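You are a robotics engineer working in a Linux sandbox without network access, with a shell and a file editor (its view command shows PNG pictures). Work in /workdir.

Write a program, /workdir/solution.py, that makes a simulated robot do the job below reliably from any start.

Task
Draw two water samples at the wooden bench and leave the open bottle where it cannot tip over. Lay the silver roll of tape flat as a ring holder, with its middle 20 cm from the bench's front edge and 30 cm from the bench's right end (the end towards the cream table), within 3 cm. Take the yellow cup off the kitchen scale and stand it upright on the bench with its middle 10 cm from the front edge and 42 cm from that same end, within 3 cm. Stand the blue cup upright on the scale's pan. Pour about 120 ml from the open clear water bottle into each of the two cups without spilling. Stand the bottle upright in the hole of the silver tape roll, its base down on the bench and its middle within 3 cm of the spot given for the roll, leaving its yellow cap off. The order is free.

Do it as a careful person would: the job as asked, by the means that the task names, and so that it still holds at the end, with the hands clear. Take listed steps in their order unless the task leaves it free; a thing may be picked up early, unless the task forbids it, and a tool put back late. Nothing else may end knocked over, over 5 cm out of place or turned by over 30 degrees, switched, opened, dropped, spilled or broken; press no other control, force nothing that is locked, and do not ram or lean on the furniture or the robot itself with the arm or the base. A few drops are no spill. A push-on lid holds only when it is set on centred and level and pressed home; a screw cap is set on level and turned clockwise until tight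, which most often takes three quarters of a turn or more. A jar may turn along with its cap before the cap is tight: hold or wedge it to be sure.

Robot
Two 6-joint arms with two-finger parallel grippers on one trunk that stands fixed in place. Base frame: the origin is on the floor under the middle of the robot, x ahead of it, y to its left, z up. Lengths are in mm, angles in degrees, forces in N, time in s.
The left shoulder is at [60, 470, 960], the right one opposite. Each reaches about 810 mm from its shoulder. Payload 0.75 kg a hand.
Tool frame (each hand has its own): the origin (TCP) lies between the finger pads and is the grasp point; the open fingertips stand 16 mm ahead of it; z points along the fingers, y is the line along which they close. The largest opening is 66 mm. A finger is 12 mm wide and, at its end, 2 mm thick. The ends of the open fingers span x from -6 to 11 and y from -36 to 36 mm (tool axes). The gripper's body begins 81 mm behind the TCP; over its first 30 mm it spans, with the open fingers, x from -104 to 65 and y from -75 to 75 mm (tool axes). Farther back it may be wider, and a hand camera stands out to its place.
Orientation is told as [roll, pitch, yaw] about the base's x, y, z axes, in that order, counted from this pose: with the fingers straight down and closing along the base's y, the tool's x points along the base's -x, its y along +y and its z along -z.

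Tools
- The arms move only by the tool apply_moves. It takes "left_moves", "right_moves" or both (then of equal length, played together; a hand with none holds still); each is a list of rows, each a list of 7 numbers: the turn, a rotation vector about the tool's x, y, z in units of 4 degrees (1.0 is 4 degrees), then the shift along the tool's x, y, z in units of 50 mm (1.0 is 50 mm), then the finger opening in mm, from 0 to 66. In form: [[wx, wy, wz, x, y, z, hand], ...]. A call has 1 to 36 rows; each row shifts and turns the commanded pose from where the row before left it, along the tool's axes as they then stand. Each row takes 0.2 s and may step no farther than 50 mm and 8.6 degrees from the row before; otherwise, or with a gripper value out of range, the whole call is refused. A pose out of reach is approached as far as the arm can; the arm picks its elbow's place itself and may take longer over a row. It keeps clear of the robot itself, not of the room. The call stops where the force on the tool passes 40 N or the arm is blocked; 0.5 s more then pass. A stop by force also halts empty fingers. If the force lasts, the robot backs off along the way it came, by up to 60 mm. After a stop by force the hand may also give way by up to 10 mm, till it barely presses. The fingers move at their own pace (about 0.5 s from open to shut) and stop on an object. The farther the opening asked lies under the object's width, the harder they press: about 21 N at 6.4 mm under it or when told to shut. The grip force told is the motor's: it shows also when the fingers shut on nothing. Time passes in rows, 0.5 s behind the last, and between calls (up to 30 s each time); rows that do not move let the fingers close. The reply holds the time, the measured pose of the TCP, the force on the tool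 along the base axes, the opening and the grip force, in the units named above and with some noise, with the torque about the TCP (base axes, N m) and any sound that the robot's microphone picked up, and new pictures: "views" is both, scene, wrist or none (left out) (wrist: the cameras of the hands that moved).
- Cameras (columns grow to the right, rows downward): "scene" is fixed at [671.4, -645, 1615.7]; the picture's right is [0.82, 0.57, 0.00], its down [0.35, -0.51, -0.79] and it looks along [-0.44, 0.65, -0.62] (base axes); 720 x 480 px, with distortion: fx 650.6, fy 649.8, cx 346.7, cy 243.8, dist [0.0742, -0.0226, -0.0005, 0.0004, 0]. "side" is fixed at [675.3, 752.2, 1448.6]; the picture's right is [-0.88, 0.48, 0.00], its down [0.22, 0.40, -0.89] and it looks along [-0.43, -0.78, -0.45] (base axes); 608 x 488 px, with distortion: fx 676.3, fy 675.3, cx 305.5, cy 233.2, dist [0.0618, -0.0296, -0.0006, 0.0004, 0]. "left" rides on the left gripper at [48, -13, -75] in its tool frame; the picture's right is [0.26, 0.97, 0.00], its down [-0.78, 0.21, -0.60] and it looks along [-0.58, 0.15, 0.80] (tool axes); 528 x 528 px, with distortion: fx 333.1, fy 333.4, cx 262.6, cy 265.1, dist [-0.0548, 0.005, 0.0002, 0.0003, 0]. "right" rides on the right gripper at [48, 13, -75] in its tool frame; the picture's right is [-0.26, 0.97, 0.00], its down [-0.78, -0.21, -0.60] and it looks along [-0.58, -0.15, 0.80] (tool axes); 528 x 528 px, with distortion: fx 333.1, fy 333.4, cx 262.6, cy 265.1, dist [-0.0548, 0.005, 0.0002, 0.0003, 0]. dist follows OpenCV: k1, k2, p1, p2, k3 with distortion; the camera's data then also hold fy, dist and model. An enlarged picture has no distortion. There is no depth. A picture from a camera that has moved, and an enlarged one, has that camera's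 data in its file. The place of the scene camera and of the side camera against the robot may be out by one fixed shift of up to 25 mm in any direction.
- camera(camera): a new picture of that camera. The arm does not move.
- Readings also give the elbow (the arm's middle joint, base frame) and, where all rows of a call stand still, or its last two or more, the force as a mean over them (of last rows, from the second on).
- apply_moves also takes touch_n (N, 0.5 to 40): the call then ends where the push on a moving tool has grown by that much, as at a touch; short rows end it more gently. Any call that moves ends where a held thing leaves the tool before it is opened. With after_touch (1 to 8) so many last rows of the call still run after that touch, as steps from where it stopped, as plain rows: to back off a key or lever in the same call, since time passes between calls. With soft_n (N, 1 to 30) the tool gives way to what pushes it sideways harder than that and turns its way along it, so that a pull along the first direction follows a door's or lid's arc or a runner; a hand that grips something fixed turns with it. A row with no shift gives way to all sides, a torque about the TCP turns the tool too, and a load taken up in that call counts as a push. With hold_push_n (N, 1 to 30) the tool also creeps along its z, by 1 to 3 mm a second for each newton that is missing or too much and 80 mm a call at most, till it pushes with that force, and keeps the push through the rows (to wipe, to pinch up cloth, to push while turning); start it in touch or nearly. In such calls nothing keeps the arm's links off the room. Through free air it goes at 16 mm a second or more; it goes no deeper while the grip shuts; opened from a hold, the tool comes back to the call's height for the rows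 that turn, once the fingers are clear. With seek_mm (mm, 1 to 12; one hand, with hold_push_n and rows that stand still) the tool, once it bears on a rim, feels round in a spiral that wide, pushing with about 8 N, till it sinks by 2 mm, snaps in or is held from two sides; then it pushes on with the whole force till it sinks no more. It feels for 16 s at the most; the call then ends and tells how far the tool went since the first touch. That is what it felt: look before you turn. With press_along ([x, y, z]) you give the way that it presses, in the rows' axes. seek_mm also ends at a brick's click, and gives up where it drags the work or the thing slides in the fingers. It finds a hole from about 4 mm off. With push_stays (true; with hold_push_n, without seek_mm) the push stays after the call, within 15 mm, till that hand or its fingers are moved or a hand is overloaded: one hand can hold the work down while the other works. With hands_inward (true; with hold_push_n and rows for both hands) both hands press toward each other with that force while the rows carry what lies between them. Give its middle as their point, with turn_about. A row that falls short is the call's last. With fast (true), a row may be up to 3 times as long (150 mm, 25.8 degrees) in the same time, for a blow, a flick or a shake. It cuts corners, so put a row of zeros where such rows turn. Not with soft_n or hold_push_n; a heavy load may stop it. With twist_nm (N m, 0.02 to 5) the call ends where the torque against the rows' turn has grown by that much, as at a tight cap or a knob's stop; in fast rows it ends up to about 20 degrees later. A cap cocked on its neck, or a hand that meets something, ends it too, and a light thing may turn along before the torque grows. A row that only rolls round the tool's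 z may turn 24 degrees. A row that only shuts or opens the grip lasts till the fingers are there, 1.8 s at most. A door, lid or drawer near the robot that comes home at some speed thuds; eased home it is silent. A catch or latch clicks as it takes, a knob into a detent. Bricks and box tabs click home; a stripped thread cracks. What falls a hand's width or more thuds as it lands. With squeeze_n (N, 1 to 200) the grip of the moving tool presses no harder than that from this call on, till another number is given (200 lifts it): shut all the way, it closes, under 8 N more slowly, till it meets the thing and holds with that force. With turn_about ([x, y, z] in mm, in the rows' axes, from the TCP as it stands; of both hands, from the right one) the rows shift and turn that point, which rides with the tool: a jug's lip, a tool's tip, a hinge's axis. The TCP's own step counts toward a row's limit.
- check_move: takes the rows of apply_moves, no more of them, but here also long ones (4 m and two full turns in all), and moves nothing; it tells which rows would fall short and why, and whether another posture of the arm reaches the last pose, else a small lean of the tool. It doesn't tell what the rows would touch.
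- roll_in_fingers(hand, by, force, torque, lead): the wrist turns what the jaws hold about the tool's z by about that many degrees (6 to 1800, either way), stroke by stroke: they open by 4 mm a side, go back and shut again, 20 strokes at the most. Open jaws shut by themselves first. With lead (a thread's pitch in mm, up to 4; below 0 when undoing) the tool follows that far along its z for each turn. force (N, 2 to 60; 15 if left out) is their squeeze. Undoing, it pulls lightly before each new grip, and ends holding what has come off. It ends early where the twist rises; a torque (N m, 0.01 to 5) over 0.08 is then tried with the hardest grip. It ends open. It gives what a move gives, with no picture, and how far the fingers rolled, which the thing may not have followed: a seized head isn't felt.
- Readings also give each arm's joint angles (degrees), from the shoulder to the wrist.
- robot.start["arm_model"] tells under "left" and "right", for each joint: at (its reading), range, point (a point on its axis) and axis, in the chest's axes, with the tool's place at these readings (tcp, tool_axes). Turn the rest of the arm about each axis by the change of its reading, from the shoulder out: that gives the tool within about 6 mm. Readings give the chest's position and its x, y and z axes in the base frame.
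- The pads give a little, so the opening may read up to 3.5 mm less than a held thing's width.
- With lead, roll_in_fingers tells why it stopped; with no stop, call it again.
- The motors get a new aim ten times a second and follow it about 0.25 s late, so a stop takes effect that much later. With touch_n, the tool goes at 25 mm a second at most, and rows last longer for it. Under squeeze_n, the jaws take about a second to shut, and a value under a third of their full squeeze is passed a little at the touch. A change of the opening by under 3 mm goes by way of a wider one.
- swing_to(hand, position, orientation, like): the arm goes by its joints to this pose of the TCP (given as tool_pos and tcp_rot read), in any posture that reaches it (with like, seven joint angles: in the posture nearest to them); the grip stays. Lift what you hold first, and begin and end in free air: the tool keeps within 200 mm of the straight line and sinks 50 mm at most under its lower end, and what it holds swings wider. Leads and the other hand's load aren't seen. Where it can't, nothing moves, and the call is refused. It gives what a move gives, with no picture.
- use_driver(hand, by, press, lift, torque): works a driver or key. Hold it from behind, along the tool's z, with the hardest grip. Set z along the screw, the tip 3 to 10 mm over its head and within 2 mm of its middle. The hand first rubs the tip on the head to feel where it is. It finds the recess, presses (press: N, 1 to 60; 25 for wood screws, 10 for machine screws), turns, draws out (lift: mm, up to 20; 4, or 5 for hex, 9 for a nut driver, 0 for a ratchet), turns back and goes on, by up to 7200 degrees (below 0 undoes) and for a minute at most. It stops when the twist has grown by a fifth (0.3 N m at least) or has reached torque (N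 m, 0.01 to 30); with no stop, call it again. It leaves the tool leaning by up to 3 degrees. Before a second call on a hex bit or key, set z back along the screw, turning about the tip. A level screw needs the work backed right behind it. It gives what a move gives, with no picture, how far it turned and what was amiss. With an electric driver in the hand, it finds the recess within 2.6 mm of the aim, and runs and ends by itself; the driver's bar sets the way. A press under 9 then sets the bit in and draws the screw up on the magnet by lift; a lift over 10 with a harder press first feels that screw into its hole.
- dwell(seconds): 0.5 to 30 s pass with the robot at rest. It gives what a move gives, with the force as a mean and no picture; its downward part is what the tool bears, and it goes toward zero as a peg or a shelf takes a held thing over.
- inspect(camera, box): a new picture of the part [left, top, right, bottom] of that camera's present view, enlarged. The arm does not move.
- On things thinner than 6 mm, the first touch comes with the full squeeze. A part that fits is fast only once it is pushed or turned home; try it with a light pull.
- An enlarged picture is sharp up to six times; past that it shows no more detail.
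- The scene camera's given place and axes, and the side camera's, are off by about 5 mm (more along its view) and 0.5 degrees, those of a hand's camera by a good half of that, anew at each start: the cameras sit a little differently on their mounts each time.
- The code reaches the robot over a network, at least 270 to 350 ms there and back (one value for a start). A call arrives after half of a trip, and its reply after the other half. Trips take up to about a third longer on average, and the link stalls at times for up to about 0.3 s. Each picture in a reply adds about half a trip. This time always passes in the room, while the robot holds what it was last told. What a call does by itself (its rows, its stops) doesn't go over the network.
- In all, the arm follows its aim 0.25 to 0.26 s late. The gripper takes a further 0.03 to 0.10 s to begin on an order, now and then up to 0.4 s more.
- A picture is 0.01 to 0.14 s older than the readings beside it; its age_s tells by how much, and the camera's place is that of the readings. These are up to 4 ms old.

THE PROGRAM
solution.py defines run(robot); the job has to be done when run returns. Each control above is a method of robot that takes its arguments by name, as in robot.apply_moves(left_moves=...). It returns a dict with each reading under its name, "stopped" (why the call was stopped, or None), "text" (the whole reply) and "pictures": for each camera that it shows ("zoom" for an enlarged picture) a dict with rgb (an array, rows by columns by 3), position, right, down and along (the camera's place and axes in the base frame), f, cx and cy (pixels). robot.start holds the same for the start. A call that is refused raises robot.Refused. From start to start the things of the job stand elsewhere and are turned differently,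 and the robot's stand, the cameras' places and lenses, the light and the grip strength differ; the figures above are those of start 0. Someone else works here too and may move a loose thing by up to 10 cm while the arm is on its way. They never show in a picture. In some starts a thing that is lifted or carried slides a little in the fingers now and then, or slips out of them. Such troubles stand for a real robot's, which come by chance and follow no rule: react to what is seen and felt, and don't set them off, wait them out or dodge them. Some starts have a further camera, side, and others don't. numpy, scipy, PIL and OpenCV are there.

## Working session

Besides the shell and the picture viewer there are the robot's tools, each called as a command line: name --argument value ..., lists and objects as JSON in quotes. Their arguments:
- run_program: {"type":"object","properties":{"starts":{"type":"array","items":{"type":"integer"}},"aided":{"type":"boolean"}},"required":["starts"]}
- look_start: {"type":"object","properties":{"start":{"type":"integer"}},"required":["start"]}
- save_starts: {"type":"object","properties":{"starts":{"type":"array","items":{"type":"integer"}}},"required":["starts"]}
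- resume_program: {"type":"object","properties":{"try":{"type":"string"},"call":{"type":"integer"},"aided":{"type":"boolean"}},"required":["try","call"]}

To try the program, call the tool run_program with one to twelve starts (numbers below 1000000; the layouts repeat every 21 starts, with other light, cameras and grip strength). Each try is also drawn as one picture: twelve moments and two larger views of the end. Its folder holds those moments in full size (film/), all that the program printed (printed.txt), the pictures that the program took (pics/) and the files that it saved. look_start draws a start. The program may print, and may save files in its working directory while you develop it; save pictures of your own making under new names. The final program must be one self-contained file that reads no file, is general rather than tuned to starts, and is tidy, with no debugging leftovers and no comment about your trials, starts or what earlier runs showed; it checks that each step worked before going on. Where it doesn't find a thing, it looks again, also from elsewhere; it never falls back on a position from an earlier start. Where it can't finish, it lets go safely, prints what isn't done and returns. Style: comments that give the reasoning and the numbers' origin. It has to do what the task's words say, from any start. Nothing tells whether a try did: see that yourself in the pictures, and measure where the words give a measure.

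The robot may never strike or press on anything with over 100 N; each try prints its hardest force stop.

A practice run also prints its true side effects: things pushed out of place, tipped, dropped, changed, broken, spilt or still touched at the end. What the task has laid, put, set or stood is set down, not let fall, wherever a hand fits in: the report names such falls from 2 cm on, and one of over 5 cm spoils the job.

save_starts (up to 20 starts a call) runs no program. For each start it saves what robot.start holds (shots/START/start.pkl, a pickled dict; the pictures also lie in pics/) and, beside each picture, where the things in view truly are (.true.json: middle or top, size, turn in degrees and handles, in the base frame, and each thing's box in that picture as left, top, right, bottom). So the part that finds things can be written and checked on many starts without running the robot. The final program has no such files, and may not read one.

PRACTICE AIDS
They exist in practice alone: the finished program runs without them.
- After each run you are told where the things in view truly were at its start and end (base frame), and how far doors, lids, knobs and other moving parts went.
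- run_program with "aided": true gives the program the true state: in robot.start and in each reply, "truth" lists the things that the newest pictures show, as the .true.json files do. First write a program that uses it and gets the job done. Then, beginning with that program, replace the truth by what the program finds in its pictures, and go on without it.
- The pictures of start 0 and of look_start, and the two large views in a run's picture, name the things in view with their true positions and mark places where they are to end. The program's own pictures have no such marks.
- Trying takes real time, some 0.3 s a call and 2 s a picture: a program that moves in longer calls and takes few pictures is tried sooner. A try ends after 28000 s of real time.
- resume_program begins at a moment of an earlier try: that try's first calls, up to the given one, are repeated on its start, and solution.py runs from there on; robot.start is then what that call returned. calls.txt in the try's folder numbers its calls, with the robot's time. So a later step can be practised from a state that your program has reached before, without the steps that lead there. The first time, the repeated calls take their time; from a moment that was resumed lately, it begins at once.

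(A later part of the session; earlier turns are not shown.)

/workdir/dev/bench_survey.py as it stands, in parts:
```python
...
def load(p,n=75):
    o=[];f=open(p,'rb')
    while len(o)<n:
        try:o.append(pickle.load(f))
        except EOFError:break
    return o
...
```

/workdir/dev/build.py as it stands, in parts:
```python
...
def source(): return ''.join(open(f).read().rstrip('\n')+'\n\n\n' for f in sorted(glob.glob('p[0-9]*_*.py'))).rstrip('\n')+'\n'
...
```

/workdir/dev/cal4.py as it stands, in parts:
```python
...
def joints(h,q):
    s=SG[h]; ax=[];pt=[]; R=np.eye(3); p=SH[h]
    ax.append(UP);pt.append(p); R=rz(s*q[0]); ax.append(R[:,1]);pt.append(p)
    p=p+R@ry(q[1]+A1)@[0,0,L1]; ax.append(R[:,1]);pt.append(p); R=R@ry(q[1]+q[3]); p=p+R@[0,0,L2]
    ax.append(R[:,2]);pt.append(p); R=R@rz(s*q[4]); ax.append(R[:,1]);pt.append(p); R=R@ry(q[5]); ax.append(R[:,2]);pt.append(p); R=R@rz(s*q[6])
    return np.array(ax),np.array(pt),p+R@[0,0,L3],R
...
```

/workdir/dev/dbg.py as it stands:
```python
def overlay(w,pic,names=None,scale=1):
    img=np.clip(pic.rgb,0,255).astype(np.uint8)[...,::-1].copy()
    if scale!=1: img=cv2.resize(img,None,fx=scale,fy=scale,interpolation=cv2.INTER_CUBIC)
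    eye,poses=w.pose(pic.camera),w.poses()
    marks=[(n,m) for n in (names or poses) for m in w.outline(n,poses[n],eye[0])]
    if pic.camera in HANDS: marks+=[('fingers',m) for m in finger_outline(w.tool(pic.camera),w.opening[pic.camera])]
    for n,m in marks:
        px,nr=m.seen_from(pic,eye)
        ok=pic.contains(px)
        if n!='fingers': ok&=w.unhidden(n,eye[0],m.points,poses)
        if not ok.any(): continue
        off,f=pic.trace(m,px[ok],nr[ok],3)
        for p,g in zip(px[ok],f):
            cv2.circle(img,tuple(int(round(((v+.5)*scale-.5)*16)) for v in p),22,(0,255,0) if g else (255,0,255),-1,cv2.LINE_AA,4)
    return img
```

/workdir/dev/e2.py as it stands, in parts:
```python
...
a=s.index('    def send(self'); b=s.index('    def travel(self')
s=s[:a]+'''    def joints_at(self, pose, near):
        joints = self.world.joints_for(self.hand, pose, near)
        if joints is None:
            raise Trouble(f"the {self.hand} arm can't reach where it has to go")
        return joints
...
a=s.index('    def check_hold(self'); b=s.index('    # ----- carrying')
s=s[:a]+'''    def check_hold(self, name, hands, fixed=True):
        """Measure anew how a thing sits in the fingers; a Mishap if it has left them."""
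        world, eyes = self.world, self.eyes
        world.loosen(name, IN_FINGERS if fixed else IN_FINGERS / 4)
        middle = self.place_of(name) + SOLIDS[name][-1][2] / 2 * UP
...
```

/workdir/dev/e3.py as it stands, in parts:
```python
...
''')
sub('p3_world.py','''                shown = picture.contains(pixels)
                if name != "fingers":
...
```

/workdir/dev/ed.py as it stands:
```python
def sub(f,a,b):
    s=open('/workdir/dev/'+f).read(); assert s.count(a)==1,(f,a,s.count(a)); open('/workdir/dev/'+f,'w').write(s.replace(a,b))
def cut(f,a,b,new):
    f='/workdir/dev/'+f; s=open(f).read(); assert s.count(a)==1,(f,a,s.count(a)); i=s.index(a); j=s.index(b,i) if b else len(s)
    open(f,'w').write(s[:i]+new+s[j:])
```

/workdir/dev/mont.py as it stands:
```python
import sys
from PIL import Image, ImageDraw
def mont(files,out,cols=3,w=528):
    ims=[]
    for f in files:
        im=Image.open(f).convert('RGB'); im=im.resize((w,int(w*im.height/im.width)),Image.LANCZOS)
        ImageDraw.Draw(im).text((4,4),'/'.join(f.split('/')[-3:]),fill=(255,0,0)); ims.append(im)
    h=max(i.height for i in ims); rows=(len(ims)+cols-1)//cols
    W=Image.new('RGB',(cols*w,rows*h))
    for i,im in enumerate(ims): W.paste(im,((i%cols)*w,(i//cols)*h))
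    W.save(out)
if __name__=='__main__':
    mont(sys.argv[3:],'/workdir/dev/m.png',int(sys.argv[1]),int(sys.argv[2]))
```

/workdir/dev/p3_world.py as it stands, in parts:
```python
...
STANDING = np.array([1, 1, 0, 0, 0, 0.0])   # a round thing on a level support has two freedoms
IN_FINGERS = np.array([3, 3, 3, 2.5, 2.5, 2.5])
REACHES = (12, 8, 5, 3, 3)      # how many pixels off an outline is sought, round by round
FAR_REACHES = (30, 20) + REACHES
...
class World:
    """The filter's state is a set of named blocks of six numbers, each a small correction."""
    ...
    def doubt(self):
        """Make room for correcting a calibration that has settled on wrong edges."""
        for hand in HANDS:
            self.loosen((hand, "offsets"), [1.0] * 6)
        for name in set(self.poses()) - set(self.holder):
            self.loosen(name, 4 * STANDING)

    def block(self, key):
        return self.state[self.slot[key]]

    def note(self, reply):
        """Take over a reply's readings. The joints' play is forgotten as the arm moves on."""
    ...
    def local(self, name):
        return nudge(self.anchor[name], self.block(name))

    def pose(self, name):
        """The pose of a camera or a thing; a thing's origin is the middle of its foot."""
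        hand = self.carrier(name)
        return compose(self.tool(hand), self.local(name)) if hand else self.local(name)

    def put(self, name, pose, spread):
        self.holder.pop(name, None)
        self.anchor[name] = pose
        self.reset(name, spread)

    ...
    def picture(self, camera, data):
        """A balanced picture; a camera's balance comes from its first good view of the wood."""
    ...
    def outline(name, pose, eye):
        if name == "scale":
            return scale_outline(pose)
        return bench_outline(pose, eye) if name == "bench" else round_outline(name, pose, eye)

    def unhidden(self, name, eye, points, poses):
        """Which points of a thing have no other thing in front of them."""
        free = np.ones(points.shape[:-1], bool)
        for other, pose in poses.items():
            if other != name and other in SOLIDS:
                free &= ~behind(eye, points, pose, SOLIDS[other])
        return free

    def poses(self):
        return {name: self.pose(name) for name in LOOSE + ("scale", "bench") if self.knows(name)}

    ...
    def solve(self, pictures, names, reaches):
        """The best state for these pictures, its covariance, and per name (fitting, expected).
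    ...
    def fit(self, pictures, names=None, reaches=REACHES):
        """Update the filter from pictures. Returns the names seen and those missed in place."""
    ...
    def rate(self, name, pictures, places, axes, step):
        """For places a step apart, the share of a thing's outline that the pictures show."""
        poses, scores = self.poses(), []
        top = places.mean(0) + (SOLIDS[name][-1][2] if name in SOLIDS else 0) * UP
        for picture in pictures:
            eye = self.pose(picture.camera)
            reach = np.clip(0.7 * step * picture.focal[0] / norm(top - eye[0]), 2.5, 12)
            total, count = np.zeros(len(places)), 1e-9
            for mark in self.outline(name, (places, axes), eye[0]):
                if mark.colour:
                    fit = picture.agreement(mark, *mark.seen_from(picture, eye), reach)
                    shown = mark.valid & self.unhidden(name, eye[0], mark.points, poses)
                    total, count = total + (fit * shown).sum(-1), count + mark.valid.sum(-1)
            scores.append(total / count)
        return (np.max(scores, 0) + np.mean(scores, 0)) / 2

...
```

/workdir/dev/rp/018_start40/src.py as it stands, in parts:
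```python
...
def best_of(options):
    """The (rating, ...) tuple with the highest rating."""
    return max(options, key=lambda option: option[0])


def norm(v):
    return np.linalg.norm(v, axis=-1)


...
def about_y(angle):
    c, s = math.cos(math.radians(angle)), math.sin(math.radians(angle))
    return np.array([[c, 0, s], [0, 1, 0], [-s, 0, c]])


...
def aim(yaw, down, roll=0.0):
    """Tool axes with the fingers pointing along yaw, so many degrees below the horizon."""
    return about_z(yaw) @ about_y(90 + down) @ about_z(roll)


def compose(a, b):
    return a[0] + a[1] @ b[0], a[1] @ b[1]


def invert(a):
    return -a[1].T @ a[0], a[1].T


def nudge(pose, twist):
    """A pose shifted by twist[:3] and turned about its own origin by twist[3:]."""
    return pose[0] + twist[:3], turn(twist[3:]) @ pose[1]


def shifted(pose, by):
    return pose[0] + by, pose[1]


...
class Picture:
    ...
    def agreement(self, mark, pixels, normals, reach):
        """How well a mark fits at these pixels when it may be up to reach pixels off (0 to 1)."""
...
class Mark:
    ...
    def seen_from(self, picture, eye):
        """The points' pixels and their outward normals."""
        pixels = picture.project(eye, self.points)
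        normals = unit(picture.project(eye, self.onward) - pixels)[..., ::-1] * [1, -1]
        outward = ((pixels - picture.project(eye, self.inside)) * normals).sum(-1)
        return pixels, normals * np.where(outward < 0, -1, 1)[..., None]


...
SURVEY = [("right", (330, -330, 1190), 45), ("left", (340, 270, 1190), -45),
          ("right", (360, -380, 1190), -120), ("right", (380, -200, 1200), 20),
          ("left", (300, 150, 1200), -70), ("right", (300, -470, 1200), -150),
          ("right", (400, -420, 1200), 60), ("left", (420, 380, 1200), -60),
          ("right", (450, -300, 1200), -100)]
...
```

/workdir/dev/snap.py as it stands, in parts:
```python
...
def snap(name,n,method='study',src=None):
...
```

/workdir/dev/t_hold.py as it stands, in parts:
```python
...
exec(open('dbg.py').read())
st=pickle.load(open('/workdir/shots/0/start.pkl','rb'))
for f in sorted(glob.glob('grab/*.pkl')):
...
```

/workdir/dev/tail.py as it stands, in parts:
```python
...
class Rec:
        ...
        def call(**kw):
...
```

View /workdir/dev/m.png

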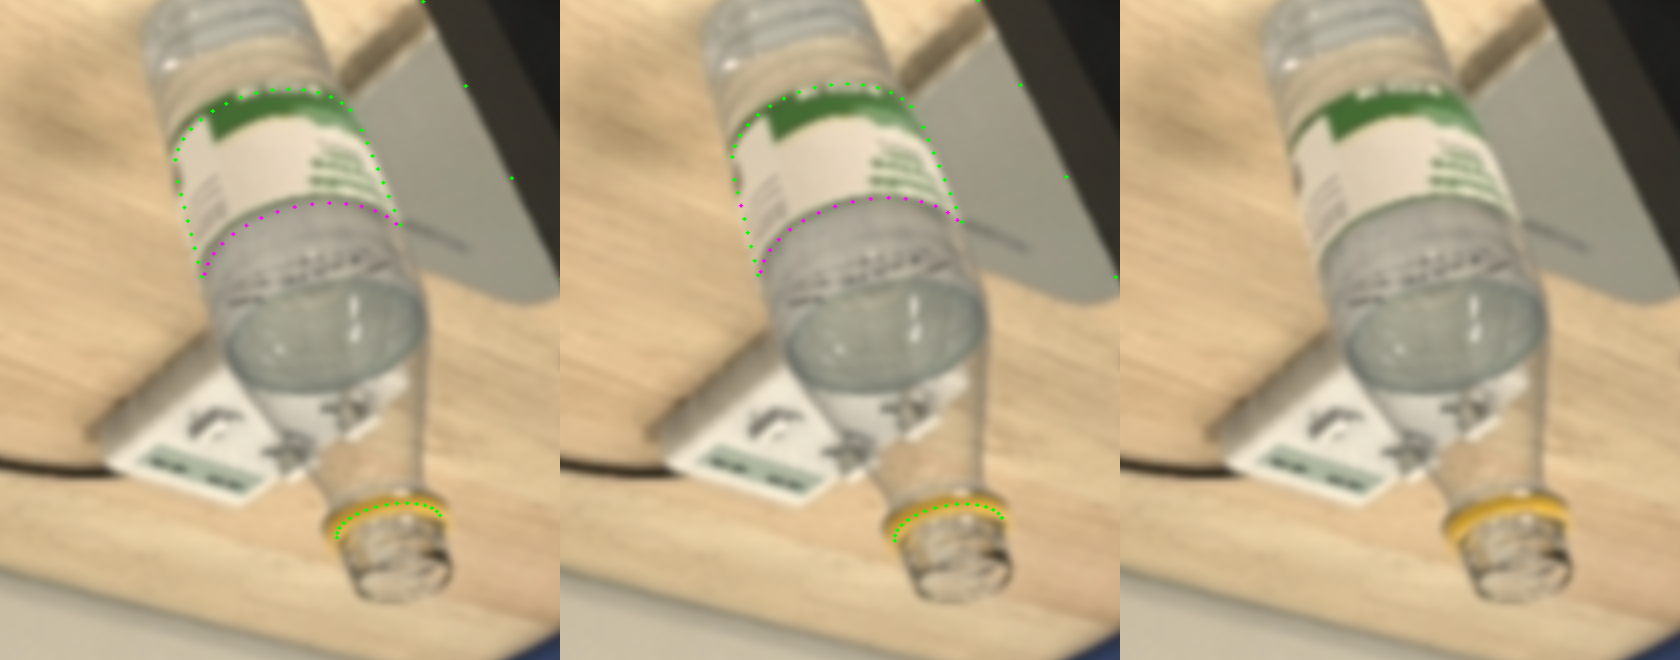

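save_starts --starts '[55,66]'

```text
shots/55: start.pkl, pics/000_scene.true.json, pics/000_right.true.json, pics/000_left.true.json, pics/000_side.true.json
shots/66: start.pkl, pics/000_scene.true.json, pics/000_right.true.json, pics/000_left.true.json, pics/000_side.true.json
```

```bash
cd /workdir/dev; cp -r /workdir/dev/p?_*.py /tmp/ ; mkdir -p old020; cp p?_*.py old020/
cat > grab_b.py <<'E'
"""own-camera pictures with the bottle in hand -> dev/gb/RUN.pkl"""
import sys,glob,pickle,os,build
from multiprocessing import Pool
exec(build.source())
def unpack(r):
    r=dict(r); r['pictures']={c:dict(d,rgb=cv2.imdecode(np.frombuffer(d['rgb'],np.uint8),1)) for c,d in r['pictures'].items()}; return r
def one(d):
    f=open(d+'/calls.pkl','rb'); st=unpack(pickle.load(f)[2]); w=World(st); out=[]; i=0
    w.fit([w.picture('right',st['pictures']['right'])],['fingers'])
    while True:
        try: n,kw,r=pickle.load(f)
        except EOFError: break
        i+=1
        if isinstance(r,str): continue
        if 'left_joint angles' in r: w.note(r)
        if n=='camera' and kw['camera']=='right':
            if 'right' not in w.balance: w.picture('right',unpack(r)['pictures']['right'])
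            if 52<w.opening['right']<62.5: out.append((i,r['pictures']['right'],w.joints['right'].copy(),w.opening['right']))
    if out: pickle.dump((w.state,w.cov,w.anchor,w.balance,out),open('gb/'+d.split('/')[-1]+'.pkl','wb'))
    return d,len(out)
if __name__=='__main__':
    os.makedirs('gb',exist_ok=True)
    with Pool(2) as p:
        print([ (d[-11:],n) for d,n in p.imap(one,[d for a in sys.argv[1:] for d in sorted(glob.glob('/workdir/runs/'+a))])])
E
time python3 grab_b.py '012_*' '016_*' '018_*' '020_*'; du -sh gb
```

```text
[('012_start10', 0), ('012_start23', 20), ('/012_start3', 20), ('/012_start7', 21), ('/012_start8', 20), ('/012_start9', 20), ('016_start11', 21), ('016_start12', 20), ('016_start13', 20), ('016_start14', 21), ('016_start15', 20), ('016_start16', 21), ('016_start17', 20), ('016_start18', 21), ('016_start31', 21), ('018_start40', 22), ('018_start41', 22), ('018_start42', 21), ('018_start43', 23), ('018_start44', 22), ('018_start45', 21), ('018_start46', 22), ('018_start47', 21), ('018_start48', 25), ('018_start49', 20), ('018_start50', 20), ('018_start52', 25), ('020_start53', 21), ('020_start54', 0), ('020_start55', 31), ('020_start56', 21), ('020_start57', 21), ('020_start58', 23), ('020_start59', 22), ('020_start60', 24), ('020_start61', 24), ('020_start62', 20), ('020_start66', 19), ('020_start73', 22)]
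279M	gb
real	0m9.112s
user	0m8.750s
sys	0m2.925s
```

```bash
cd /workdir/dev; cat > t2.py <<'E'
import glob,pickle,cv2,numpy as np
ims=[]
for f in sorted(glob.glob('gb/0[12][68]_*.pkl')+glob.glob('gb/020*.pkl'))[:30]:
    o=pickle.load(open(f,'rb'))[4]; im=cv2.imdecode(np.frombuffer(o[len(ims)%2*6][1]['rgb'],np.uint8),1)[...,::-1]
    im=cv2.resize(np.ascontiguousarray(im),(290,290),interpolation=cv2.INTER_AREA); cv2.putText(im,f[3:-4],(3,14),0,.45,(0,0,255),1); ims.append(im)
while len(ims)%6: ims.append(ims[0]*0)
cv2.imwrite('m.png',np.vstack([np.hstack(ims[i:i+6]) for i in range(0,len(ims),6)]))
E
python3 t2.py
```

```text
(no output)
```

View /workdir/dev/m.png

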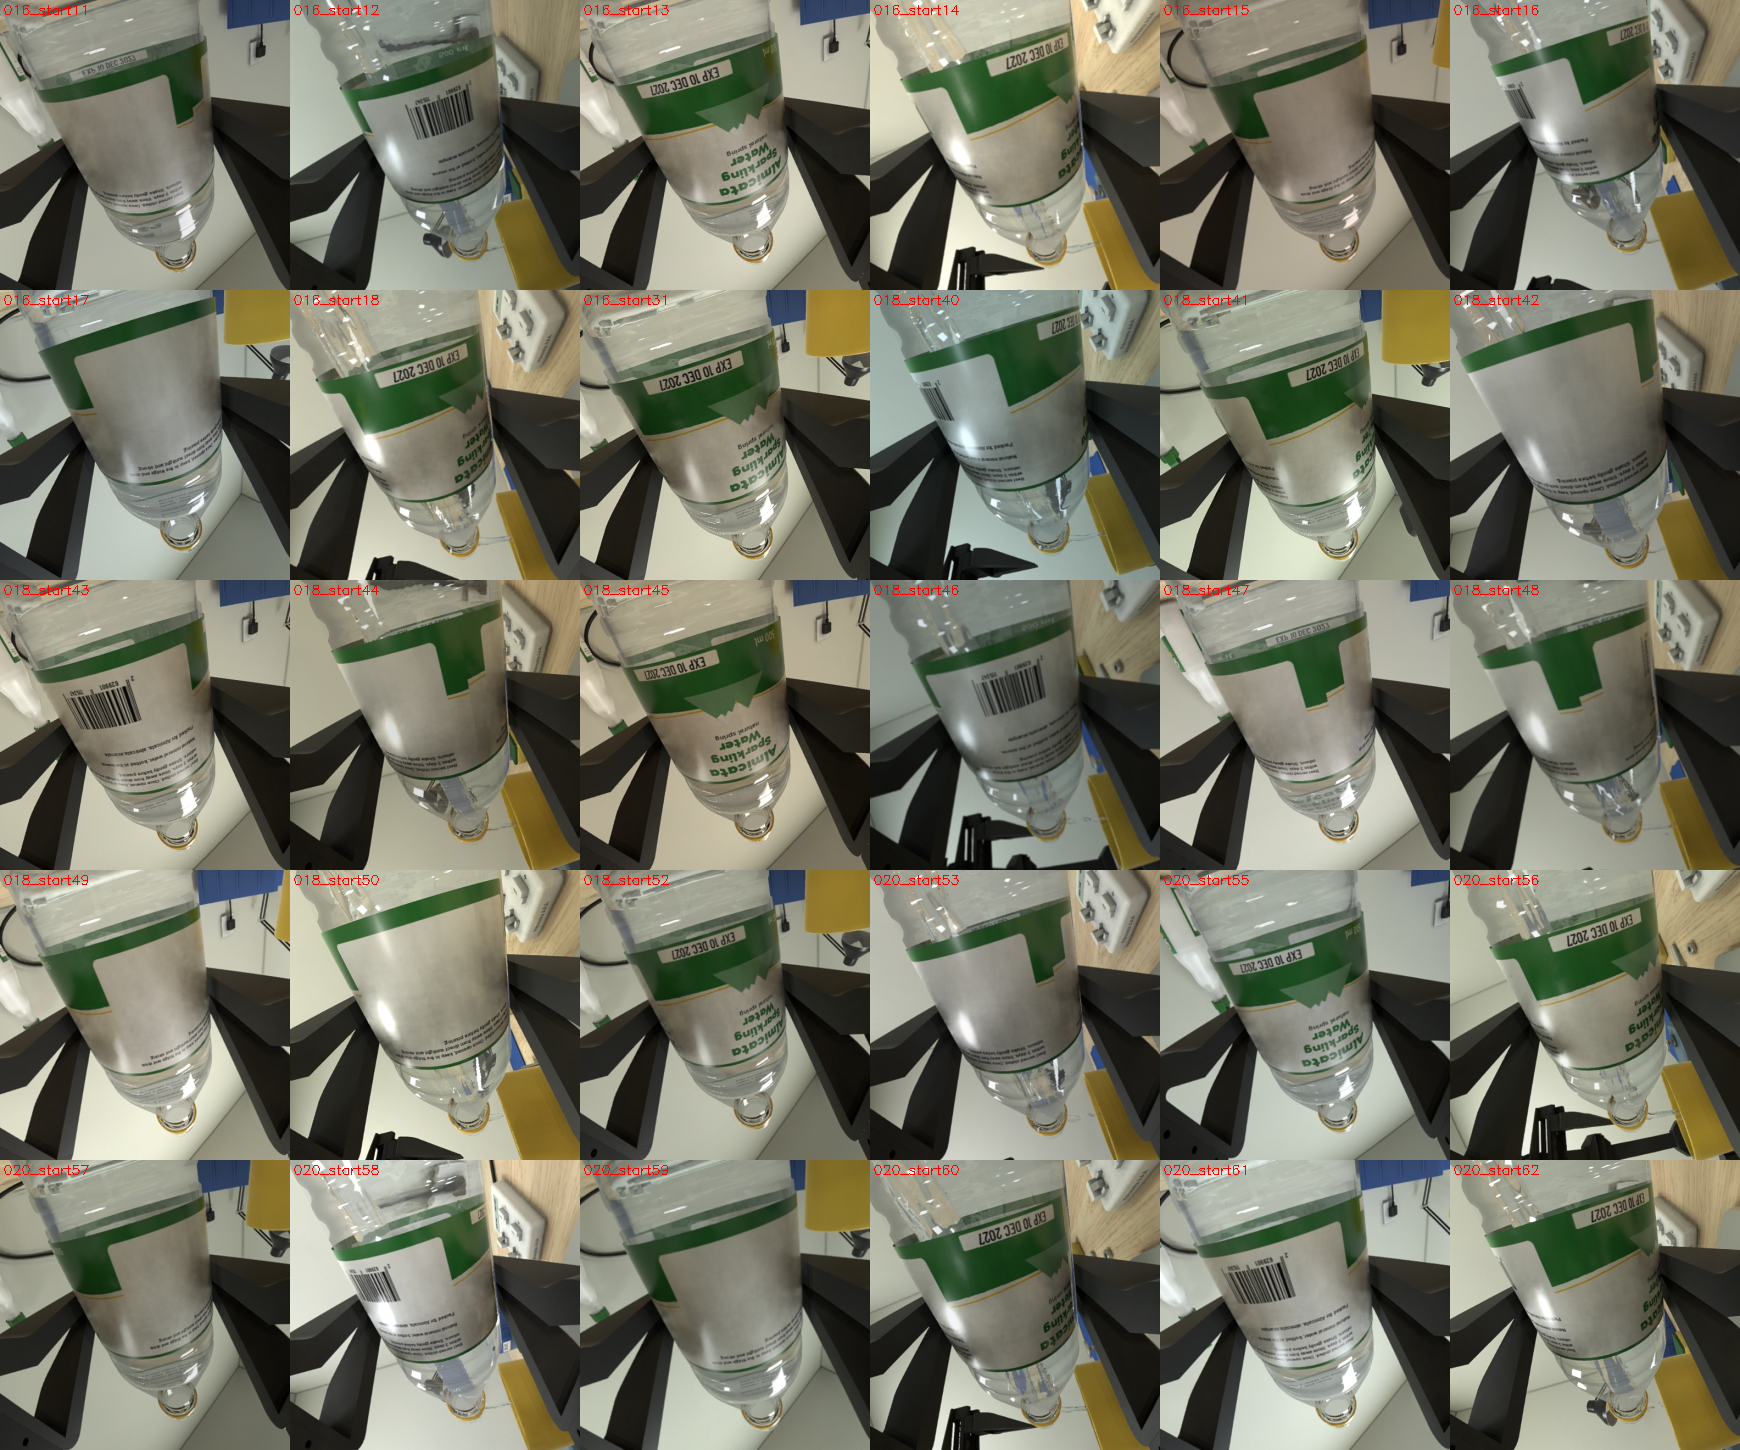

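```bash
cd /workdir/dev; python3 - <<'E'
from ed import sub,cut
f='p3_world.py'
sub(f,'''IN_FINGERS = np.array([3, 3, 3, 2.5, 2.5, 2.5])
''','''IN_FINGERS = np.array([3, 2, 3, 2, 2.5, 2])     # how a thing may shift as the fingers shut
SLIDING = np.array([2, 0.3, 2, 0.7, 2, 0.3])    # afterward it moves mostly in the pads' plane
ORIGIN = np.zeros(3), np.eye(3)
''')
sub(f,'''        return nudge(self.anchor[name], self.block(name))
''','''        if name in self.holder:     # it pivots about the pads
            return compose(nudge(ORIGIN, self.block(name)), self.anchor[name])
        return nudge(self.anchor[name], self.block(name))
''')
cut(f,'''        poses, scores = self.poses(), []
        top =''','''        return (np.max(scores, 0)''','''        poses, scores = self.poses(), []
        for picture in pictures:
            eye = self.pose(picture.camera)
            total, count = np.zeros(len(places)), 1e-9
            for mark in self.outline(name, (places, axes), eye[0]):
                if mark.colour:
                    distance = norm(mark.points - eye[0]).mean()
                    reach = np.clip(0.7 * step * picture.focal[0] / distance, 2.5, 12)
                    fit = picture.agreement(mark, *mark.seen_from(picture, eye), reach)
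                    shown = mark.valid & self.unhidden(name, eye[0], mark.points, poses)
                    total, count = total + (fit * shown).sum(-1), count + mark.valid.sum(-1)
            scores.append(total / count)
''')
E
sed -n '/def rate/,/def search/p' p3_world.py
cat > t_seat.py <<'E'
import sys,glob,pickle,build,os,time
from multiprocessing import Pool
exec(build.source()); np.set_printoptions(precision=1,suppress=True,linewidth=200)
exec(open('dbg.py').read())
st=pickle.load(open('/workdir/shots/0/start.pkl','rb'))
def seats(self,name,pictures):
    tool,seat=self.tool(self.holder[name]),self.local(name)
    slides=np.array([(x,0,z) for x in range(-20,21,2) for z in range(-12,13,2)],float)
    options=[]
    for pivot in np.arange(-24,25,2):
        turned=compose((np.zeros(3),about_y(pivot)),seat); foot,axes=compose(tool,turned)
        sc=self.rate(name,pictures,foot+slides@tool[1].T,axes,2)
        options.append((sc.max(),shifted(turned,slides[sc.argmax()])))
    return best_of(options)
def desc(w):
    f,A=w.local('bottle'); a=A[:,2]; h=-f@a; p=f+a*h
    return np.array([h,p[1],p[2],np.degrees(np.arctan2(-a[2],-a[0])),np.degrees(np.arcsin(a[1]))])
def one(f):
    w=World(st); w.state,w.cov,w.anchor,w.balance,o=pickle.load(open(f,'rb')); rows=[]; t0=time.process_time()
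    keep=copy.deepcopy((w.state,w.cov,w.slot,w.anchor))
    for i,d,j,op in o[::int(os.environ.get('EVERY',3))]:
        w.state,w.cov,w.slot,w.anchor=copy.deepcopy(keep); w.joints['right']=j
        pic=w.picture('right',dict(d,rgb=cv2.imdecode(np.frombuffer(d['rgb'],np.uint8),1)))
        w.put('bottle',compose(invert((np.array([0,0,102.]),aim(0,4))),ORIGIN),SLIDING*[1,3,1,1,1,3]); w.holder['bottle']='right'
        sc,w.anchor['bottle']=seats(w,'bottle',[pic]); a=desc(w)
        w.fit([pic],['bottle'],(5,3,3)); t=w.solve([pic],['bottle'],(3,))[2]['bottle']
        rows.append(f'   {i:3d} q6 {j[5]:4.0f} {sc:.2f} {a} -> {desc(w)} {t}')
        cv2.imwrite(f'/tmp/s_{f[3:-4]}_{i:03d}.jpg',overlay(w,pic,['bottle']))
    return f+f' {(time.process_time()-t0)/len(rows):.1f}s\n'+'\n'.join(rows)
if __name__=='__main__':
    with Pool(2) as p:
        for l in p.imap(one,[f for a in sys.argv[1:] for f in sorted(glob.glob('gb/'+a+'.pkl'))]): print(l,flush=True)
E
OMP_NUM_THREADS=1 python3 t_seat.py 020_start66 020_start55 016_start17 018_start50 018_start46 020_start58
```

```text
    def rate(self, name, pictures, places, axes, step):
        """For places a step apart, the share of a thing's outline that the pictures show."""
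        poses, scores = self.poses(), []
        for picture in pictures:
            eye = self.pose(picture.camera)
            total, count = np.zeros(len(places)), 1e-9
            for mark in self.outline(name, (places, axes), eye[0]):
                if mark.colour:
                    distance = norm(mark.points - eye[0]).mean()
                    reach = np.clip(0.7 * step * picture.focal[0] / distance, 2.5, 12)
                    fit = picture.agreement(mark, *mark.seen_from(picture, eye), reach)
                    shown = mark.valid & self.unhidden(name, eye[0], mark.points, poses)
                    total, count = total + (fit * shown).sum(-1), count + mark.valid.sum(-1)
            scores.append(total / count)
        return (np.max(scores, 0) + np.mean(scores, 0)) / 2

    def search(self, name, pictures, middle, span, step, yaws=(0,), height=None):
gb/020_start66.pkl 0.8s
    56 q6  -12 0.51 [99.2  0.   8.4  8.   0. ] -> [100.3   0.2   6.6   7.2  -0.2] [37. 56.]
    70 q6  -52 0.57 [99.2  0.   8.4  8.   0. ] -> [100.5  -0.1   6.2   7.2   0.1] [41. 51.]
    82 q6  -59 0.58 [99.2  0.   8.4  8.   0. ] -> [100.3   0.4   6.9   7.6  -0.3] [37. 51.]
    94 q6  -60 0.59 [99.2  0.   8.4  8.   0. ] -> [100.3   0.4   6.9   7.6  -0.3] [38. 50.]
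   117 q6    3 0.13 [ 84.7   0.    6.1 -20.    0. ] -> [ 84.7   0.    6.1 -20.    0. ] [19. 55.]
   134 q6   -2 0.13 [103.8   0.    3.2  26.    0. ] -> [103.8   0.    3.2  26.    0. ] [16. 46.]
   149 q6    2 0.14 [ 84.7   0.    6.1 -20.    0. ] -> [ 84.7   0.    6.1 -20.    0. ] [14. 55.]
gb/020_start55.pkl 0.7s
    62 q6  -33 0.47 [98.9  0.   6.4  8.   0. ] -> [98.6 -1.3  6.5  8.1  0.9] [35. 53.]
    74 q6  -80 0.50 [94.5  0.   4.8  6.   0. ] -> [94.7  0.   4.7  6.1 -0.1] [38. 48.]
    86 q6  -89 0.54 [94.5  0.   4.8  6.   0. ] -> [93.9  0.5  5.8  6.6 -0.6] [39. 50.]
    98 q6  -92 0.54 [94.5  0.   4.8  6.   0. ] -> [94.1  0.1  5.5  6.5 -0.3] [40. 49.]
   116 q6   -1 0.37 [88.1  0.   2.5  2.   0. ] -> [88.5 -0.2  1.5  1.2 -0. ] [31. 50.]
   136 q6    3 0.21 [ 83.3   0.    6.8 -16.    0. ] -> [ 83.3   0.    6.8 -16.    0. ] [13. 51.]
   212 q6   -2 0.20 [ 79.5   0.    5.8 -16.    0. ] -> [ 79.5   0.    5.8 -16.    0. ] [12. 50.]
   226 q6 -111 0.25 [ 84.7   0.    6.1 -20.    0. ] -> [ 84.7   0.    6.1 -20.    0. ] [14. 48.]
   236 q6 -114 0.25 [ 84.7   0.    6.1 -20.    0. ] -> [ 84.7   0.    6.1 -20.    0. ] [12. 47.]
   247 q6 -117 0.24 [ 84.7   0.    6.1 -20.    0. ] -> [ 84.7   0.    6.1 -20.    0. ] [12. 39.]
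   265 q6   -2 0.19 [ 79.5   0.    5.8 -16.    0. ] -> [ 79.5   0.    5.8 -16.    0. ] [12. 49.]
gb/016_start17.pkl 0.7s
    62 q6   -2 0.52 [103.1   0.    7.8   8.    0. ] -> [102.8   0.7   6.3   7.1  -0.5] [39. 51.]
    76 q6  -87 0.53 [103.1   0.    7.8   8.    0. ] -> [103.3  -0.    2.3   4.8   0. ] [47. 53.]
    88 q6  -94 0.53 [103.1   0.    7.8   8.    0. ] -> [102.9   0.4   5.1   6.5  -0.3] [37. 53.]
   109 q6   -2 0.53 [103.1   0.    7.8   8.    0. ] -> [102.8   0.6   6.2   7.   -0.4] [38. 54.]
   191 q6 -112 0.48 [101.4   0.   10.1   8.    0. ] -> [102.4   1.    8.1   6.8  -0.5] [37. 50.]
   202 q6 -138 0.53 [101.4   0.   10.1   8.    0. ] -> [102.7   1.3   7.9   6.8  -0.8] [36. 48.]
   219 q6   -4 0.47 [101.4   0.   10.1   8.    0. ] -> [102.8   0.6   6.8   6.2  -0.4] [36. 53.]
gb/018_start50.pkl 0.7s
    62 q6  -31 0.61 [102.   0.   0.   4.   0.] -> [102.1  -0.7   0.5   4.5   0.3] [46. 55.]
    73 q6  -95 0.65 [102.   0.   0.   4.   0.] -> [102.1  -0.    0.7   4.8  -0.1] [48. 54.]
    85 q6 -101 0.64 [102.   0.   0.   4.   0.] -> [102.1  -0.2   0.6   4.8   0. ] [49. 54.]
   104 q6    3 0.59 [102.   0.   0.   4.   0.] -> [102.1  -0.7   0.6   4.7   0.2] [45. 54.]
   178 q6 -114 0.58 [102.   0.   0.   4.   0.] -> [101.9  -0.2   0.9   4.1   0.1] [47. 54.]
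   191 q6 -140 0.71 [102.   0.   0.   4.   0.] -> [101.9  -0.    0.8   4.1   0. ] [55. 60.]
   207 q6    3 0.59 [102.   0.   0.   4.   0.] -> [101.9  -0.4   0.7   3.9   0.2] [49. 55.]
gb/018_start46.pkl 0.7s
    56 q6  -14 0.36 [104.    0.   -0.1   4.    0. ] -> [101.6  -0.9   1.5   4.3   0.3] [45. 56.]
    69 q6  -42 0.38 [111.8   0.   -6.3   2.    0. ] -> [111.3   0.3  -6.1   2.1  -0.3] [28. 54.]
    81 q6  -47 0.42 [111.8   0.   -6.3   2.    0. ] -> [110.7  -0.2  -5.7   2.2  -0. ] [32. 54.]
    97 q6    1 0.34 [102.   0.   0.   4.   0.] -> [101.4  -0.8   1.7   4.5   0.1] [42. 57.]
   170 q6  -26 0.35 [100.1   0.    2.1   4.    0. ] -> [101.3  -0.9   1.7   4.1   0.2] [41. 57.]
   182 q6 -110 0.42 [100.1   0.    2.1   4.    0. ] -> [101.3  -0.6   1.6   4.    0. ] [47. 55.]
   195 q6 -117 0.45 [100.1   0.    2.1   4.    0. ] -> [101.4  -0.5   1.6   4.   -0. ] [48. 55.]
   212 q6    3 0.32 [100.1   0.    2.1   4.    0. ] -> [101.4  -0.9   1.7   4.1   0.2] [38. 54.]
gb/020_start58.pkl 0.7s
    64 q6   -1 0.48 [100.    0.    0.1   4.    0. ] -> [99.9 -0.5  1.3  4.7  0.5] [48. 56.]
    76 q6 -132 0.54 [100.    0.    0.1   4.    0. ] -> [100.1   0.2   0.7   4.5   0.2] [43. 57.]
    88 q6 -140 0.60 [100.    0.    0.1   4.    0. ] -> [100.2   0.3   0.6   4.4   0. ] [46. 60.]
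   100 q6 -141 0.59 [100.    0.    0.1   4.    0. ] -> [100.    0.    0.8   4.7   0.2] [45. 55.]
   118 q6   -1 0.41 [103.4   0.   -6.1   6.    0. ] -> [101.7  -0.7  -5.4   8.3  -0.2] [46. 55.]
   187 q6 -128 0.41 [108.9   0.  -10.7   6.    0. ] -> [108.4   0.2 -10.5   5.8  -0.4] [36. 55.]
   199 q6 -155 0.45 [108.9   0.  -10.7   6.    0. ] -> [109.4   0.4 -11.3   5.7  -0.4] [38. 53.]
   215 q6   -1 0.36 [103.4   0.   -6.1   6.    0. ] -> [102.1  -0.4  -5.4   7.5  -0.3] [45. 55.]
```

```bash
cd /workdir; python3 dev/mont.py 4 440 /tmp/s_018_start46_069.jpg /tmp/s_018_start46_182.jpg /tmp/s_020_start58_187.jpg /tmp/s_020_start58_215.jpg /tmp/s_020_start66_082.jpg /tmp/s_016_start17_076.jpg /tmp/s_016_start17_088.jpg /tmp/s_016_start17_202.jpg /tmp/s_020_start55_074.jpg /tmp/s_020_start55_062.jpg /tmp/s_018_start50_085.jpg /tmp/s_020_start55_212.jpg
```

```text
(no output)
```

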